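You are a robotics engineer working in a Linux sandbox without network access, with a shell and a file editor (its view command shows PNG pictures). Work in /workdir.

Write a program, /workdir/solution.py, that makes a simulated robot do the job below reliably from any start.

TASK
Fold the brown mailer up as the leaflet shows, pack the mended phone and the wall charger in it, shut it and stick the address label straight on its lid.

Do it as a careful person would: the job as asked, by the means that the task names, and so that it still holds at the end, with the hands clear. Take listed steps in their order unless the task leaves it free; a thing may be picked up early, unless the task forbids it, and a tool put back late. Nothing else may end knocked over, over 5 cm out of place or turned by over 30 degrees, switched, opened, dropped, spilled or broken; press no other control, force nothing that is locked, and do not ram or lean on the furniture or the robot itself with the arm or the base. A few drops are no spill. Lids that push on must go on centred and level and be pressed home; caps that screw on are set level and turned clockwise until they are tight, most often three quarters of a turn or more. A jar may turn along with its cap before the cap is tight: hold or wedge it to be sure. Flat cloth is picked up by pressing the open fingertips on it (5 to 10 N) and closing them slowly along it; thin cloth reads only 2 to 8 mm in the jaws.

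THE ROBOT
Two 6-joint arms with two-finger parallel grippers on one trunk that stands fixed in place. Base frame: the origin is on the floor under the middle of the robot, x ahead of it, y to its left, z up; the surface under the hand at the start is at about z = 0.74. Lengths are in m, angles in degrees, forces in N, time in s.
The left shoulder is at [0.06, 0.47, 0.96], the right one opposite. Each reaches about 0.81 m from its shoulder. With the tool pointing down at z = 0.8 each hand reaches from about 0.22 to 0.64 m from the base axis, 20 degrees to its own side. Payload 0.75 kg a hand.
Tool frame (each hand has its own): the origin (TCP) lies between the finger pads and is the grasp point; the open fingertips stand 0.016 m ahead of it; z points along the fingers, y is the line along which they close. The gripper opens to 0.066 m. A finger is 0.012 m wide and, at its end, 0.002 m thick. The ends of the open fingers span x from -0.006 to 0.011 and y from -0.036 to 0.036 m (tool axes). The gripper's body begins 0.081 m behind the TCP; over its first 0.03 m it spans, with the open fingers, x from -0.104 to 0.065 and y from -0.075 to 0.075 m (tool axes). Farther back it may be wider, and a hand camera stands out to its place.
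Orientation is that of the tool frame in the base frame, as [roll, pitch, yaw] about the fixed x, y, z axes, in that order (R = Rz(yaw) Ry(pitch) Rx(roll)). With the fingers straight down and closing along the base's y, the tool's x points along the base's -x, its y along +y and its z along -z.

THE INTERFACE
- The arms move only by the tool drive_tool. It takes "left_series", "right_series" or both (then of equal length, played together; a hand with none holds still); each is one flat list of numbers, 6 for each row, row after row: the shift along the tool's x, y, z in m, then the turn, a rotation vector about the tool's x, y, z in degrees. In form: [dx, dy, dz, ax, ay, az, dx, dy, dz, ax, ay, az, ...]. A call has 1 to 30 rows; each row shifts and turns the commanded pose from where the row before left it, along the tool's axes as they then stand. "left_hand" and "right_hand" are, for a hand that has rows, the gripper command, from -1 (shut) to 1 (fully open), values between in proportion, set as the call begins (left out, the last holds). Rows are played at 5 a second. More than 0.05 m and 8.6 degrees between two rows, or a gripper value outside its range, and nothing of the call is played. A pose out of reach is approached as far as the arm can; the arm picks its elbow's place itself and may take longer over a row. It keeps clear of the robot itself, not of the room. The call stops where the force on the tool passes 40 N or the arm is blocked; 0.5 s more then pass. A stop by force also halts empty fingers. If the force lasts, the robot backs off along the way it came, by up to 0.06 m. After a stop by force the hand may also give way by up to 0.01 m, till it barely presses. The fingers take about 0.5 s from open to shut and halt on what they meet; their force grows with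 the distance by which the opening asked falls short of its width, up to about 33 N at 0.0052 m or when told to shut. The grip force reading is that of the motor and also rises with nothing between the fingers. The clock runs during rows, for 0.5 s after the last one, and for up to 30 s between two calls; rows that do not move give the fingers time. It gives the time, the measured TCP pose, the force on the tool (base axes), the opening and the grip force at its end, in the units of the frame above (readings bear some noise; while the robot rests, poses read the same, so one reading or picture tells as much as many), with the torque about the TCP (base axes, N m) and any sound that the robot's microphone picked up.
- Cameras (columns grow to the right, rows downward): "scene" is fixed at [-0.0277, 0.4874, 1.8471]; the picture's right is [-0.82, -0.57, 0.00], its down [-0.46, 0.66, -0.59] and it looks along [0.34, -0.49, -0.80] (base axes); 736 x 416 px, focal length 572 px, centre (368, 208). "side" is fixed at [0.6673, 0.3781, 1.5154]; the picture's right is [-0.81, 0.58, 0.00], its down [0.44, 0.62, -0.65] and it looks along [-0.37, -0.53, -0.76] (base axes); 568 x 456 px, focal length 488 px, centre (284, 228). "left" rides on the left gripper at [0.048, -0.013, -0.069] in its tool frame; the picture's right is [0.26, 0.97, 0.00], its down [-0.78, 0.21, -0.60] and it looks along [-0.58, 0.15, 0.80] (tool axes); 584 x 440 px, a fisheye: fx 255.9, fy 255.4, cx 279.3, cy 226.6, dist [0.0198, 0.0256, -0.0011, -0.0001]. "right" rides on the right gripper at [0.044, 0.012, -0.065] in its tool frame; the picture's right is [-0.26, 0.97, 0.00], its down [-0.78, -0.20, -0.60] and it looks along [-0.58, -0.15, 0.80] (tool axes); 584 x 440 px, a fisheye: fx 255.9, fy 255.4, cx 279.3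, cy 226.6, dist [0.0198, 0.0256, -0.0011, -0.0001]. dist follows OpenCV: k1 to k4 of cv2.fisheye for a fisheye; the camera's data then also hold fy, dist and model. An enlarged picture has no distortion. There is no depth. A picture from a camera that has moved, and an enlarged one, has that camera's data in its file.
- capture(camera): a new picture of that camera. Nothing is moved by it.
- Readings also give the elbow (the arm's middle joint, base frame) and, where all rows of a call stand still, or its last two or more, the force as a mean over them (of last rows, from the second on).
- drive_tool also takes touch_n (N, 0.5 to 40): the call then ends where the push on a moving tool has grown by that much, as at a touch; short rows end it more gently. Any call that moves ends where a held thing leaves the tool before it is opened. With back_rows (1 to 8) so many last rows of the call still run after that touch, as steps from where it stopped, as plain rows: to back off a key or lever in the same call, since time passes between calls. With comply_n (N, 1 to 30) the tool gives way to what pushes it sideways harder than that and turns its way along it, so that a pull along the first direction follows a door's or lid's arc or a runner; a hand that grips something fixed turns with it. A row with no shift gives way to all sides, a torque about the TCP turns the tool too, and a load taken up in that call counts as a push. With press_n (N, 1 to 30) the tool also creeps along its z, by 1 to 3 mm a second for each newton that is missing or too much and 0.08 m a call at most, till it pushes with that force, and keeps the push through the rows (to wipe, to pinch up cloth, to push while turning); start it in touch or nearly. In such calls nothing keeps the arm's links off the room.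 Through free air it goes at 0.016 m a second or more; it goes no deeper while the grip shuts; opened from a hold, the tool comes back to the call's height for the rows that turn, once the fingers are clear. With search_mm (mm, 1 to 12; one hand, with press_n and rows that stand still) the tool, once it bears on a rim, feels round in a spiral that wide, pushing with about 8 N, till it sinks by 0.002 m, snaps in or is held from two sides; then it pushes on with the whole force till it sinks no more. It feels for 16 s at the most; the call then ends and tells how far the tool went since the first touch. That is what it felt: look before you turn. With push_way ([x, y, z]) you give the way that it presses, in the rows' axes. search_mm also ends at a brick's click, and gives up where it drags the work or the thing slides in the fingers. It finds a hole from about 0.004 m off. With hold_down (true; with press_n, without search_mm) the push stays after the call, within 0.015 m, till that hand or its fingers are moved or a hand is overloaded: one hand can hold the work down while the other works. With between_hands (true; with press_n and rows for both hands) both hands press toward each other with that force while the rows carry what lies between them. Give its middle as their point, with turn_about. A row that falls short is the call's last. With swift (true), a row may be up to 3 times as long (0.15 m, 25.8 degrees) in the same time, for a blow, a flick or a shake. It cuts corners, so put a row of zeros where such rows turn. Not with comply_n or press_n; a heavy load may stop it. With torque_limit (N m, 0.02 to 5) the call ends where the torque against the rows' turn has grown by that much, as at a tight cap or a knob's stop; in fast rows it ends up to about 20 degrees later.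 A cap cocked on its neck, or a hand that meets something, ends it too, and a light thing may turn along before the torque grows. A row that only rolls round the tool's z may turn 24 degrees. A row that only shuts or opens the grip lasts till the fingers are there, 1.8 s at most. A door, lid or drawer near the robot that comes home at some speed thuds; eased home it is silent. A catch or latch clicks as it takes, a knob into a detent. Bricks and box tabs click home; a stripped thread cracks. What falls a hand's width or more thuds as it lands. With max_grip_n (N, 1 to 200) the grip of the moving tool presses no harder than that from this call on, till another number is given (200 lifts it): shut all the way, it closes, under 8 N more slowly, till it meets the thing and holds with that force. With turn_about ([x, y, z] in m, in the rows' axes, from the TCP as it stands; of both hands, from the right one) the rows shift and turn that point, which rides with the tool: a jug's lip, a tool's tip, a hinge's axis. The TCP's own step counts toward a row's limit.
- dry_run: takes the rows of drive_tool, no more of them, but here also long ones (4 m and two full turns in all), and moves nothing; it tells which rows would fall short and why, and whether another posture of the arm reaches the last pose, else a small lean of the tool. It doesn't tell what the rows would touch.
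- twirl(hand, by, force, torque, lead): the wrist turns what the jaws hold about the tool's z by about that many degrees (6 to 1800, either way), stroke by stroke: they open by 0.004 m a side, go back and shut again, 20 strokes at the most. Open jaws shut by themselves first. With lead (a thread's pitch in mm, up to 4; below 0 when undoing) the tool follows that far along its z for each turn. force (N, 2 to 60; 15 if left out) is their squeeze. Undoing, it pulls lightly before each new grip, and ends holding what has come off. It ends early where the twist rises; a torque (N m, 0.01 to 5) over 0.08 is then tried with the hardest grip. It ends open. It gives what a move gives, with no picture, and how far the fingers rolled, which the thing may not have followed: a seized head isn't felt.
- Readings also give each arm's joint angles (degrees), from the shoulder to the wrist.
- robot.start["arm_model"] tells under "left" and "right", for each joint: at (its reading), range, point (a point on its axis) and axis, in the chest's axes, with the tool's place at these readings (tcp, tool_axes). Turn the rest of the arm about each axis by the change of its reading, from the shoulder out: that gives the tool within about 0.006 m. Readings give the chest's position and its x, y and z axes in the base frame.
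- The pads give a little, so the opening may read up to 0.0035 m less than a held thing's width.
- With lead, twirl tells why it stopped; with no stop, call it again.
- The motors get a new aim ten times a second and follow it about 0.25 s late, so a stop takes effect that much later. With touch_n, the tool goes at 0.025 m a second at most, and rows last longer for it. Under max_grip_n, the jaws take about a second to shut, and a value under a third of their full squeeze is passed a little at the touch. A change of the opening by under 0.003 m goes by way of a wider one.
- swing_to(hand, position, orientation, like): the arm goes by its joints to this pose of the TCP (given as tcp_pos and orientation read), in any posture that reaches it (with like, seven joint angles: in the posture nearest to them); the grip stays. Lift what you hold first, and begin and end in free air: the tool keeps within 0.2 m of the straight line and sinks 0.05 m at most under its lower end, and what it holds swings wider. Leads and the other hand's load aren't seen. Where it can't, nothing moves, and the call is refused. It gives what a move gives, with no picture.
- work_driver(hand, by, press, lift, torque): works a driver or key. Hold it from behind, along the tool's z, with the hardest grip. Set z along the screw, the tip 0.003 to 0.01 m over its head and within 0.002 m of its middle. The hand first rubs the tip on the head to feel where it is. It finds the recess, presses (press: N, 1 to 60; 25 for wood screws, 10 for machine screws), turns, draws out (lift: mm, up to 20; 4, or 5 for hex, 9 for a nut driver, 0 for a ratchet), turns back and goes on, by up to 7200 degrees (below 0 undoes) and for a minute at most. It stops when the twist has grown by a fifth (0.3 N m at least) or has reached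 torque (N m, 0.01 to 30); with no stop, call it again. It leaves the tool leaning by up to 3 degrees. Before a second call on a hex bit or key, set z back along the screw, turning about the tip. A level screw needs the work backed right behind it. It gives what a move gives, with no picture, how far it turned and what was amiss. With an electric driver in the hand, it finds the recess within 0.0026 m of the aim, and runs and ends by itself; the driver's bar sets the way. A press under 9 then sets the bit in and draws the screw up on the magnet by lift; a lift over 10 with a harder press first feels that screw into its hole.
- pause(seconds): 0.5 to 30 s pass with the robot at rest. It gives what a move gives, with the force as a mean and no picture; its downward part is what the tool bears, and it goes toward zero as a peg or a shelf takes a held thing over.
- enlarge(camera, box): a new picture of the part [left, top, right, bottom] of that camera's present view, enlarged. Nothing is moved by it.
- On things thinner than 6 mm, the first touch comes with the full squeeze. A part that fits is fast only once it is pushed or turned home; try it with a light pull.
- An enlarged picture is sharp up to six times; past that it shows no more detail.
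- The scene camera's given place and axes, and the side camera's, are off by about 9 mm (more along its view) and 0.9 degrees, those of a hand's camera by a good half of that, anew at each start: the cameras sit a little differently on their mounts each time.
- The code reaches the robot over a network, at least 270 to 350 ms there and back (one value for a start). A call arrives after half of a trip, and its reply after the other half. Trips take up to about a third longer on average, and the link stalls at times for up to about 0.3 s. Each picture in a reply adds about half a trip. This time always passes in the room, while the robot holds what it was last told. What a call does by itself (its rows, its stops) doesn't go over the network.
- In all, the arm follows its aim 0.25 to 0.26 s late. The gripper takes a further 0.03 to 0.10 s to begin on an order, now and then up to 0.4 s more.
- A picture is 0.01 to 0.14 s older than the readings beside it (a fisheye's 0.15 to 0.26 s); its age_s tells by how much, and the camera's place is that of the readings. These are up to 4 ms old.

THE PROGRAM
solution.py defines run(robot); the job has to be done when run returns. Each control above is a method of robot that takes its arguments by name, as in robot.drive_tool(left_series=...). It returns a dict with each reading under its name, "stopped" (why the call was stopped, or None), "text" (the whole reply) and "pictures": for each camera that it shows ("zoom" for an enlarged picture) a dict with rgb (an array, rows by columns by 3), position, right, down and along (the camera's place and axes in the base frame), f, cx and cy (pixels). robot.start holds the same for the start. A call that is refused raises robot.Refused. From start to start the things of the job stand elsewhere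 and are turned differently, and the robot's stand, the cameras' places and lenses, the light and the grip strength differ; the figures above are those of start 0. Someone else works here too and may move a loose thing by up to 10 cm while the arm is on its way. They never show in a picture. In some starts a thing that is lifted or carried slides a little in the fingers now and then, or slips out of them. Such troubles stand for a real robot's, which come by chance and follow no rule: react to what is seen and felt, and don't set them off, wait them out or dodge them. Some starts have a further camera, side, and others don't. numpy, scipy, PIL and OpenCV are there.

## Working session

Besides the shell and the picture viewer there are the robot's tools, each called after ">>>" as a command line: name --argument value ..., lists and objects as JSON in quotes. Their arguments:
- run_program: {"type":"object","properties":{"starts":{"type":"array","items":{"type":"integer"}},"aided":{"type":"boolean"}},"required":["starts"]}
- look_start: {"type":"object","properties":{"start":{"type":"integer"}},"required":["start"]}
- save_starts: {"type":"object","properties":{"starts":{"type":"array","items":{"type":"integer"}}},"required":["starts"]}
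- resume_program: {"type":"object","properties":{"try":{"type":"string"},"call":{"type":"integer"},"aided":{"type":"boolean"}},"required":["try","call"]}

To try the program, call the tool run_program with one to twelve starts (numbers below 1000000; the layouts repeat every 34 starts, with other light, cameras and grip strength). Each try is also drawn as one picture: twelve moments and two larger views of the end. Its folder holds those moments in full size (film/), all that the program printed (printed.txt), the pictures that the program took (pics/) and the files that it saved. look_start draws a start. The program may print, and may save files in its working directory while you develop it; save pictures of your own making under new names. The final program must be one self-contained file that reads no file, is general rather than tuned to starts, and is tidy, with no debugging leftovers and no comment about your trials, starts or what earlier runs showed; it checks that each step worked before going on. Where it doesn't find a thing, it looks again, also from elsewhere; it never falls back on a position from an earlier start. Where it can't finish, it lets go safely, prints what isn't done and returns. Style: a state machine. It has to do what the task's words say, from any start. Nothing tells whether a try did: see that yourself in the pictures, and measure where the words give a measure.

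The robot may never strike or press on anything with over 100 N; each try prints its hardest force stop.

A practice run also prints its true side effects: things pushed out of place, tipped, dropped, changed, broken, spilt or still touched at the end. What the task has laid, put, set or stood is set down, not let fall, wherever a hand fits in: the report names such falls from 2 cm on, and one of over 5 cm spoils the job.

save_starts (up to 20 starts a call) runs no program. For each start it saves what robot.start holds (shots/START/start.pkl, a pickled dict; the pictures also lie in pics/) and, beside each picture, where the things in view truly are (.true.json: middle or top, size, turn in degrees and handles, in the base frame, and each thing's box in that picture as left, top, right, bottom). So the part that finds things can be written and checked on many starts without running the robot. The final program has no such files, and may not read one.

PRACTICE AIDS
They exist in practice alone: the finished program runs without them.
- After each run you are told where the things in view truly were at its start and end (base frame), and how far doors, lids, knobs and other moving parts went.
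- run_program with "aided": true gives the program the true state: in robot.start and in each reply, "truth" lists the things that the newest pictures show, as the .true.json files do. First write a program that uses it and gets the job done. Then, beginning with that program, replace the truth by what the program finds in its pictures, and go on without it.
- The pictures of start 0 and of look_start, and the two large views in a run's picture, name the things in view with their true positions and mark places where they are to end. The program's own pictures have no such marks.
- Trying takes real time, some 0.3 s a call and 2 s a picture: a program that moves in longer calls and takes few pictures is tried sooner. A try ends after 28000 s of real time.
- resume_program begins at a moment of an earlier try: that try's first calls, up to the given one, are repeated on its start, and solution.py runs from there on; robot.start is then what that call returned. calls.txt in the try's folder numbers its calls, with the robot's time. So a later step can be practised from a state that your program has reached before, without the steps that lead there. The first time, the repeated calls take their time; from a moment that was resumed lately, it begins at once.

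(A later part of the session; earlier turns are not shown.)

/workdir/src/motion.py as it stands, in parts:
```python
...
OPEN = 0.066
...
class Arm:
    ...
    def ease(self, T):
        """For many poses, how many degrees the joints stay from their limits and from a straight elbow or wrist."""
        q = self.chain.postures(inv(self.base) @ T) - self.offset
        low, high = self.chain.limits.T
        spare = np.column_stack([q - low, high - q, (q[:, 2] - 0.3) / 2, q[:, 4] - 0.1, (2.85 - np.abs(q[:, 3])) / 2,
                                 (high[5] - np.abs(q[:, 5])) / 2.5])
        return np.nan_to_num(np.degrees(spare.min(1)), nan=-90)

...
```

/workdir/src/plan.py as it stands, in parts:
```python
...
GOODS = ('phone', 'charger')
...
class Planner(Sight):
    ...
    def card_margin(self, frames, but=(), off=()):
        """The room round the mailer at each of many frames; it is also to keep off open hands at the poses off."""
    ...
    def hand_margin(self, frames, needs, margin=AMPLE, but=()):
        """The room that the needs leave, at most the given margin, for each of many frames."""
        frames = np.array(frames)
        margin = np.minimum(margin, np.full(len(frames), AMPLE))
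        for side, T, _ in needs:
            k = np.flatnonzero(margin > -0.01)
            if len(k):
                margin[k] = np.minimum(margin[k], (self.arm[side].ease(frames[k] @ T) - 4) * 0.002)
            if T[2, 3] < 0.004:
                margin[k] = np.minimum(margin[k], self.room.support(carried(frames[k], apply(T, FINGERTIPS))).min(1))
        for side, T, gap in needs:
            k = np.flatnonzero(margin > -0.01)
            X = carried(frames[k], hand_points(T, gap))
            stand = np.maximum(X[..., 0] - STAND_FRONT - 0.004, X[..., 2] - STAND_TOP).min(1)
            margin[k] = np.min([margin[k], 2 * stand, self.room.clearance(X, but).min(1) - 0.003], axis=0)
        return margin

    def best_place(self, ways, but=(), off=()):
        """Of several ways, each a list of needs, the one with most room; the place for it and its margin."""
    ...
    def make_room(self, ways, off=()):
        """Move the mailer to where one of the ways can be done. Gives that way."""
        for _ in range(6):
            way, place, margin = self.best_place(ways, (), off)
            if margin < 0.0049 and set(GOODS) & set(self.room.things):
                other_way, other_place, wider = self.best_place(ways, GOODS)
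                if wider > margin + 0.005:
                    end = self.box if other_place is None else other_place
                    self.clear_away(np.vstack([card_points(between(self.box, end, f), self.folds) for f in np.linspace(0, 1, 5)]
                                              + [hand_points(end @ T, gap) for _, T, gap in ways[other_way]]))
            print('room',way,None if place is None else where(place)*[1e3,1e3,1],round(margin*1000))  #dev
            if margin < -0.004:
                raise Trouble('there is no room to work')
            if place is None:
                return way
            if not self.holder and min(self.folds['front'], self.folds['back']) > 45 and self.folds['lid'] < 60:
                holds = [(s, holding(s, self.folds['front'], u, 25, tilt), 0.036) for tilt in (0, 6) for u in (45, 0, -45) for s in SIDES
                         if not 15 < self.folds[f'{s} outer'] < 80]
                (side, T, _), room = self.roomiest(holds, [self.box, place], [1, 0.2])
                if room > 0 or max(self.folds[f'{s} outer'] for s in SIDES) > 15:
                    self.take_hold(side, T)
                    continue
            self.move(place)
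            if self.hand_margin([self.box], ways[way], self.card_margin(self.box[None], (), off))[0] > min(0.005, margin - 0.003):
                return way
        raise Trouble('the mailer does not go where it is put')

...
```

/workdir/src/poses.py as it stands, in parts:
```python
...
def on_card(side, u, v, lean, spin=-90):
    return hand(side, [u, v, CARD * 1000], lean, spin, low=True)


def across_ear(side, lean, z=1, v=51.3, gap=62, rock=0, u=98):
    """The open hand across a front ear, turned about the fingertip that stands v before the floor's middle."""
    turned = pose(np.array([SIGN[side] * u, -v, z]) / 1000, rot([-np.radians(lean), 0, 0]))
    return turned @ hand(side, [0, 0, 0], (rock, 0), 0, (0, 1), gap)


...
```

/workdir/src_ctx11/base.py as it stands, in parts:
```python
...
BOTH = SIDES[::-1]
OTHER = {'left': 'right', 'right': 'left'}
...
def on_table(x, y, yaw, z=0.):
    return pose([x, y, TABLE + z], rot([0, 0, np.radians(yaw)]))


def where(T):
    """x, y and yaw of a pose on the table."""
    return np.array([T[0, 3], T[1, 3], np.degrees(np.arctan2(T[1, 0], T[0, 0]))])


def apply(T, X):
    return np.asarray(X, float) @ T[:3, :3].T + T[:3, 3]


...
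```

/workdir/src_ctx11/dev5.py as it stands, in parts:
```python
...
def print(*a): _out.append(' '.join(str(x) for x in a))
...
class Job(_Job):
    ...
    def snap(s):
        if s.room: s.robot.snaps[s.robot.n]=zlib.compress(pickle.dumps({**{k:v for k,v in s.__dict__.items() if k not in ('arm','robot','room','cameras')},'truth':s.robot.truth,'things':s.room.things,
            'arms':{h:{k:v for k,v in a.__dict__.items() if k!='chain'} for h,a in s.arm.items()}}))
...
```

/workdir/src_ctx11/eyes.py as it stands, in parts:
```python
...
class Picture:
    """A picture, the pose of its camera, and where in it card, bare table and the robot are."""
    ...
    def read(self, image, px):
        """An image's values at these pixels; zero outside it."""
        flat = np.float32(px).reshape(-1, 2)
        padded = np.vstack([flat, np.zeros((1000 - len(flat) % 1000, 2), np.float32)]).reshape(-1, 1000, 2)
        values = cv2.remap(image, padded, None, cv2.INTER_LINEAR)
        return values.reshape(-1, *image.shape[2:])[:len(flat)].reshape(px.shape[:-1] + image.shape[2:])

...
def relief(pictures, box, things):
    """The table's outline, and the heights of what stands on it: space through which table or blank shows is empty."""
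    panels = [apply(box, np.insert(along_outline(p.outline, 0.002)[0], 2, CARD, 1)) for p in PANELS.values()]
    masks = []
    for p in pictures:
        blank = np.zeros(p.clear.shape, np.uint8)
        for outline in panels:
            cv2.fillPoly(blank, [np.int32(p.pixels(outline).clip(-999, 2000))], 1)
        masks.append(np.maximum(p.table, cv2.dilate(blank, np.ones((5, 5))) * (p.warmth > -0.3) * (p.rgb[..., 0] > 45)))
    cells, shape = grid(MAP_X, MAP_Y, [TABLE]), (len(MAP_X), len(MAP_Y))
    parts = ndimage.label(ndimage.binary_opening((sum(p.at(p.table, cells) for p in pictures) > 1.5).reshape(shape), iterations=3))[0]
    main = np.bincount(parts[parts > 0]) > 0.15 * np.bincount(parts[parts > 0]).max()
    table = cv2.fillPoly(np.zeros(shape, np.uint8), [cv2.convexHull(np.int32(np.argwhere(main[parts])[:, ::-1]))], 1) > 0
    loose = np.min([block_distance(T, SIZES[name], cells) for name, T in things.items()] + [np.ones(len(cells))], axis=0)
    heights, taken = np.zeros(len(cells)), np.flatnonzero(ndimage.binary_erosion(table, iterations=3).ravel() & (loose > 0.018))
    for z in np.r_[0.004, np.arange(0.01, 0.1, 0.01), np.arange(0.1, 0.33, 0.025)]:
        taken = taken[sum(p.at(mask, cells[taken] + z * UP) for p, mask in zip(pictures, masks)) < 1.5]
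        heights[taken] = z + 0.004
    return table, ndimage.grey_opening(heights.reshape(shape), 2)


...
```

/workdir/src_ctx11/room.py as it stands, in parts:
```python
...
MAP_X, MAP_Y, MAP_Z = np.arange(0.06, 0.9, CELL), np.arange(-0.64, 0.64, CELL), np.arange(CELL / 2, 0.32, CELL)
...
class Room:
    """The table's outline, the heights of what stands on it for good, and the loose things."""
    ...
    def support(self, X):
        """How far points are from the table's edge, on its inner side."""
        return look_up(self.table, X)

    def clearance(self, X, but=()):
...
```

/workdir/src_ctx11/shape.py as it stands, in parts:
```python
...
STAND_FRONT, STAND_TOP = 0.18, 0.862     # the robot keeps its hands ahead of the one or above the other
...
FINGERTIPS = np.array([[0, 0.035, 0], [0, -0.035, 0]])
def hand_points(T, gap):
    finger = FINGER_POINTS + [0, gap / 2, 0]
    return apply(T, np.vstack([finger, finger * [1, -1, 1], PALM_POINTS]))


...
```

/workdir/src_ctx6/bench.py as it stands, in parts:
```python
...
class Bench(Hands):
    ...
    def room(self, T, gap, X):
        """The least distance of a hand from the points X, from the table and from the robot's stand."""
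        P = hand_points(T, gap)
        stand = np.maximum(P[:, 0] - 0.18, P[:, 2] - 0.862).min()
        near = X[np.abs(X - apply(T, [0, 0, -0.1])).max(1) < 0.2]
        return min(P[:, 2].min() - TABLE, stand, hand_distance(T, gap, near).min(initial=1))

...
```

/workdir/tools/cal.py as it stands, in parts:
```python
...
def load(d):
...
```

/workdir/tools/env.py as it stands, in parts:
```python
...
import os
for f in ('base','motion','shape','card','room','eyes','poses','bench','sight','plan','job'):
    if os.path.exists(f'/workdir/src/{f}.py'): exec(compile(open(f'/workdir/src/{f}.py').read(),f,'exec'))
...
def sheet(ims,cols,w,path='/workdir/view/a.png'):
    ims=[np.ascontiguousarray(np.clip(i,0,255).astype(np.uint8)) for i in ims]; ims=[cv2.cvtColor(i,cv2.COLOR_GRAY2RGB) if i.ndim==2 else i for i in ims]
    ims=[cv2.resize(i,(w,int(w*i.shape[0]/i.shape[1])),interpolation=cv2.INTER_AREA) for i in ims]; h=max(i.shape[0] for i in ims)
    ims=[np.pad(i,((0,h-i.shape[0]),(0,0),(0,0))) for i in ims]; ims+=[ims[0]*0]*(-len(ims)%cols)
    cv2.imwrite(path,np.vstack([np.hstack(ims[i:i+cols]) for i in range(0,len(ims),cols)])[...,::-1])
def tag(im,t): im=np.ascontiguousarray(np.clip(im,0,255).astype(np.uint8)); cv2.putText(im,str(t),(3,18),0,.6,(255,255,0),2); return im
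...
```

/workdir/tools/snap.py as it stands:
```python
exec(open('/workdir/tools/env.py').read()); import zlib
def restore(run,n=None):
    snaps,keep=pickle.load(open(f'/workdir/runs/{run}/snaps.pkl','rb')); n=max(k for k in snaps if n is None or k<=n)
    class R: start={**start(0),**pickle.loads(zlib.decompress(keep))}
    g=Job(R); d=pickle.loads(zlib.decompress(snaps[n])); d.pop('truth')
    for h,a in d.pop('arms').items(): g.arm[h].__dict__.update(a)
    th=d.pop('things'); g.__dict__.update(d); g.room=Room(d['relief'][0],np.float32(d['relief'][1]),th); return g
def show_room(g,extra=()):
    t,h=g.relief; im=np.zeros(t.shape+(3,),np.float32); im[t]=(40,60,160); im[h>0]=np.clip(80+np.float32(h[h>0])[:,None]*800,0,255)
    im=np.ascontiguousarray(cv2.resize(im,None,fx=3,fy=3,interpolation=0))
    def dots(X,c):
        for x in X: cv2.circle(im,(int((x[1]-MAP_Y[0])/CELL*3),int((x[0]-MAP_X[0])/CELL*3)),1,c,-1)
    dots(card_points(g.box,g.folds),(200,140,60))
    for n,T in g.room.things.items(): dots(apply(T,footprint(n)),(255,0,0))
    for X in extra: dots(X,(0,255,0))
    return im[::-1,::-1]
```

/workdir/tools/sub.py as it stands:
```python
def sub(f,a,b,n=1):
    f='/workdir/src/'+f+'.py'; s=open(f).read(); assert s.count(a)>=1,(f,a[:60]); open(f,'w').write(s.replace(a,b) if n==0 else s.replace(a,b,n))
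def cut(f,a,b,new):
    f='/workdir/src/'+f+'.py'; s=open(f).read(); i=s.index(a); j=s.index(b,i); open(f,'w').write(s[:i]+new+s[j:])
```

View /workdir/view/a.png

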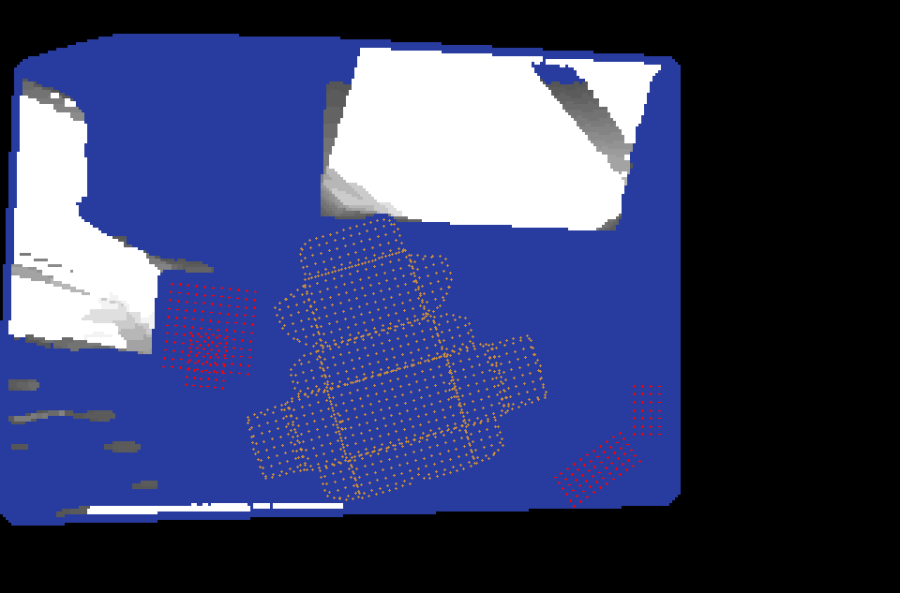

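```bash
cd /workdir; sed -i 's/ndimage.binary_erosion(table, iterations=3).ravel()/ndimage.binary_erosion(table, iterations=7).ravel()/' src/eyes.py; cat > /tmp/c.py <<'P'
exec(open('/workdir/tools/snap.py').read())
g=restore('083_start25'); t,h=g.relief; h=np.float32(h)*ndimage.binary_erosion(t,iterations=7); g.room=Room(t,h,g.room.things)
floor = lambda s: (s, on_card(s, 62, -5, (32, 0)), 0)
turns=((-2, 0, 98), (56, 0, 98), (26, 22, 98), (0, 22, 98), (0, 10, 146))
ways={s: [floor(OTHER[s])] + [(s, across_ear(s, a, rock=rock, u=u), OPEN) for a, rock, u in turns] for s in BOTH}
for but in ((),GOODS):
    w,p,m=g.best_place(ways,but); print(but,w,None if p is None else where(p),m)
print(g.card_margin(p[None]),[g.hand_margin([p],[n]) for n in ways[w]])
P
OMP_NUM_THREADS=1 python3 /tmp/c.py; python3 - <<'P'
import pickle,collections,glob,os
for k in (0,3,12,20):
    log,looks=pickle.load(open(f'/workdir/runs/083_start{k}/log.pkl','rb'))
    print(k,collections.Counter(l['kind'] for l in looks),sum(len(l['pics']) for l in looks if l['kind']!='cal'),len(glob.glob(f'/workdir/runs/083_start{k}/pics/*.png')),sum(c in('capture','enlarge') for n,c,a,r in log))
print(sorted(os.listdir('/workdir/runs/083_start20/pics'))[:12]); print(looks[5]['pics'][0][5].keys(), looks[5]['pics'][-1][5])
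P
```

```text
() right [  0.313  -0.    -70.   ] -0.004083749372512102
('phone', 'charger') right [  0.313  -0.    -70.   ] -0.003685632560977145
[0.01] [array([-0.004]), array([0.002]), array([-0.003]), array([0.016]), array([0.002]), array([-0.004])]
0 Counter({'look': 96, 'find': 6, 'packed': 2, 'tour': 1, 'cal': 1, 'inhand': 1, 'stuck': 1}) 440 448 444
3 Counter({'look': 119, 'find': 10, 'packed': 2, 'tour': 1, 'cal': 1}) 536 544 540
12 Counter({'look': 93, 'find': 6, 'packed': 2, 'tour': 1, 'cal': 1, 'inhand': 1, 'stuck': 1}) 367 375 371
20 Counter({'look': 88, 'find': 6, 'packed': 2, 'tour': 1, 'cal': 1, 'inhand': 1, 'stuck': 1}) 327 335 331
['000_left.json', '000_left.png', '000_right.json', '000_right.png', '000_scene.json', '000_scene.png', '000_side.json', '000_side.png', '003_scene.json', '003_scene.png', '004_right.json', '004_right.png']
dict_keys(['position', 'right', 'down', 'along', 'f', 'cx', 'cy', 'fy', 'dist', 'model', 'age_s']) {'position': array([0.3489, 0.549 , 1.3968]), 'right': array([-0.987 , -0.1605,  0.    ]), 'down': array([-0.1012,  0.6226, -0.776 ]), 'along': array([ 0.1245, -0.7659, -0.6308]), 'f': 1138.2, 'cx': 316.0, 'cy': 66.0, 'age_s': 0.05}
```

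```bash
cd /workdir; cat >> /tmp/c.py <<'P'
def parts(frame,need):
    s,T,gap=need; X=apply(frame,hand_points(T,gap))
    return np.array([(g.arm[s].ease((frame@T)[None])[0]-4)*2,g.room.support(apply(frame@T,FINGERTIPS)).min()*1e3,2e3*np.maximum(X[:,0]-STAND_FRONT-.004,X[:,2]-STAND_TOP).min(),g.room.clearance(X).min()*1e3-3]).round()
for pl in ((.313,0,-70),(.325,0,-65),(.34,.04,-60),(.31,0,-90),(.33,.1,-70),(.33,.08,-115)):
  F=on_table(*pl); print(pl,g.card_margin(F[None]))
  for w in ways: print(' ',w,*[parts(F,n) for n in ways[w]])
print([ (y,MAP_X[np.argmax(t[:,j])].round(3)) for j,y in list(enumerate(MAP_Y.round(2)))[100:260:25]])
P
OMP_NUM_THREADS=1 python3 /tmp/c.py | tail -20
```

```text
[0.01] [array([-0.004]), array([0.002]), array([-0.003]), array([0.016]), array([0.002]), array([-0.004])]
(0.313, 0, -70) [0.01]
  right [ -4. 106.  33. 154.] [56. 58.  3.  6.] [ -3.  86. 159.  62.] [ 53.  66. 116.  25.] [36. 58. 33.  2.] [40. 74. 53. -4.]
  left [ 53. 146. 188.  69.] [ 62.  -2. -98. 288.] [ 32.  26.  25. 144.] [ 48.   6. -54. 239.] [   3.   -2. -112.  254.] [  29.  -18. -130.  232.]
(0.325, 0, -65) [0.002]
  right [-10. 110.  37. 158.] [58. 82. 50. 19.] [-17. 110. 204.  63.] [ 47.  90. 162.  40.] [46. 82. 86. 16.] [ 48. 102. 110.  12.]
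  left [ 47. 162. 228.  83.] [ 58.   6. -85. 300.] [ 33.  34.  38. 143.] [ 42.  14. -44. 247.] [   6.    6. -103.  265.] [  32.  -14. -125.  240.]
(0.34, 0.04, -60) [-0.002]
  right [ -7. 118.  49.  64.] [ 55. 111. 101.  57.] [-188.  137.  255.   43.] [ 30. 115. 216.  82.] [ 56. 111. 145.  53.] [ 61. 134. 175.  54.]
  left [ 32. 178. 275.  63.] [ 64.  18. -76. 269.] [40. 46. 59. 74.] [ 38.  26. -27. 154.] [   1.   18. -103.  238.] [  27.   -6. -117.  213.]
(0.31, 0, -90) [0.001]
  right [ 27. 131. 122. 172.] [ 59.  18. -73.  46.] [19. 46. 80. 57.] [66. 26. 16. 40.] [  8.  18. -67.  32.] [ 25.  14. -67.   6.]
  left [ 21. 128. 122.  32.] [ 63.  22. -73. 261.] [ 18.  50.  80. 123.] [ 65.  30.  16. 210.] [ 14.  22. -67. 226.] [ 30.  22. -67. 200.]
(0.33, 0.1, -70) [-0.006]
  right [ 14. 126.  67.  15.] [42. 78. 37. 97.] [-188.  106.  193.   67.] [ 27.  86. 150. 113.] [51. 78. 67. 69.] [56. 94. 87. 54.]
  left [ 28. 166. 222.  91.] [ 49.  18. -76. 193.] [44. 44. 59. 31.] [ 53.  23. -23.  70.] [  -9.   18. -103.  114.] [  10.    2. -101.  110.]
(0.33, 0.08, -115) [-0.006]
  right [ 58. 170. 238.  21.] [ 34.  14. -76. 284.] [ 14.  36.  48. 123.] [ 41.  18. -34.  78.] [  23.   14. -103.  184.] [  48.  -14. -120.   78.]
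  left [ -4. 114.  47.  77.] [47. 98. 60. 45.] [ 10. 126. 214.  56.] [ 57. 106. 172.  13.] [39. 98. 96.  9.] [ 45. 118. 120.  -7.]
[(np.float64(-0.24), np.float64(0.18)), (np.float64(-0.14), np.float64(0.18)), (np.float64(-0.04), np.float64(0.176)), (np.float64(0.06), np.float64(0.172)), (np.float64(0.16), np.float64(0.168)), (np.float64(0.26), np.float64(0.168)), (np.float64(0.36), np.float64(0.164))]
```

```bash
cd /workdir; cat > /tmp/e.py <<'P'
exec(open('/workdir/tools/sub.py').read())
sub('plan',"ease(frames[k] @ T) - 4) * 0.002","ease(frames[k] @ T) - 2) * 0.002")
sub('plan',"if wider > margin + 0.005:","if wider > margin + (0.005 if margin > 0 else 0.001):")
P
python3 /tmp/e.py; sed -i "s/'eyes','poses'/'eyes','track','things','poses'/" tools/env.py; cat > tools/looks.py <<'P'
exec(open('/workdir/tools/snap.py').read())
_L={}
def looks(run):
    if run not in _L:
        log,L=pickle.load(open(f'/workdir/runs/{run}/log.pkl','rb'))
        files=sorted((f for f in glob.glob(f'/workdir/runs/{run}/pics/*.png') if not os.path.basename(f).startswith('000')),key=lambda f:int(os.path.basename(f).split('_')[0]))
        F=dict(zip([n for n,c,a,r in log if c in('capture','enlarge')],files))
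        for i,l in enumerate(L): l['files']=[F.get(p[0]) for p in l['pics']]; l['run']=run; l['i']=i; l['n']=l['pics'][-1][0]
        _L[run]=L
    return _L[run]
def pics(l,noside=False):
    P=[]
    for (n,name,q,T,balls,meta),f in zip(l['pics'],l['files']):
        if noside and name=='side': continue
        raw=cv2.imread(f)[...,::-1]; p=Picture({**meta,'rgb':raw},T,balls); p.name,p.q,p.raw=name,q,raw; P.append(p)
    return P
def true_state(l):
    t=l['truth']; f={**l['folds'],**t['folds'],'floor':t['tilt']*(t['tilt']>4)}; return t['box'],f
P
cat > /tmp/v.py <<'P'
exec(open('/workdir/tools/looks.py').read())
L=looks(sys.argv[1])
if len(sys.argv)==2: print(' '.join(f"{l['i']}:{l['n']}{'' if l['kind']=='look' else l['kind']}" +(f"[{l['state']}]" if l['state']!=L[l['i']-1]['state'] else '') for l in L))
else:
    ims=[]
    for i in sys.argv[2:]:
        P=pics(L[int(i)]); ims+=[tag(p.raw,f'{i} {p.name}') for p in P]+[P[0].raw*0]*(4-len(P))
    sheet(ims,4,480)
P
export OMP_NUM_THREADS=1; python3 /tmp/v.py 083_start0; python3 /tmp/v.py 083_start0 8 20 50 68
```

```text
0:56tour[survey] 1:56cal 2:60[crease_front] 3:66 4:71 5:80 6:88 7:93 8:102 9:119 10:125 11:138 12:144 13:162 14:170 15:175[stand_front] 16:180 17:188 18:196 19:201 20:208 21:227 22:232[crease_back] 23:239 24:252 25:260 26:265[stand_front] 27:272 28:289 29:294[stand_back] 30:299 31:309 32:316 33:324 34:329 35:352 36:356 37:361[fold_ears] 38:368 39:374 40:379 41:384 42:391 43:397 44:402 45:407 46:416 47:424 48:429 49:435 50:442 51:460 52:468 53:482 54:490 55:500 56:508 57:513 58:521 59:528 60:541 61:549 62:562 63:572 64:580[fold_sides] 65:592 66:613 67:624 68:632 69:637 70:643 71:650 72:661 73:682 74:693 75:700[fold_wings] 76:716 77:724 78:728 79:735 80:749 81:752[fold_tuck] 82:766 83:770[pack] 84:774find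 85:782 86:787find 87:796 88:809packed 89:813 90:816find 91:822find 92:833 93:846packed 94:851[shut] 95:856 96:889 97:893[stick_label] 98:896find 99:901 100:908 101:915 102:920find 103:934 104:942inhand 105:960[press_label] 106:990 107:994stuck
```

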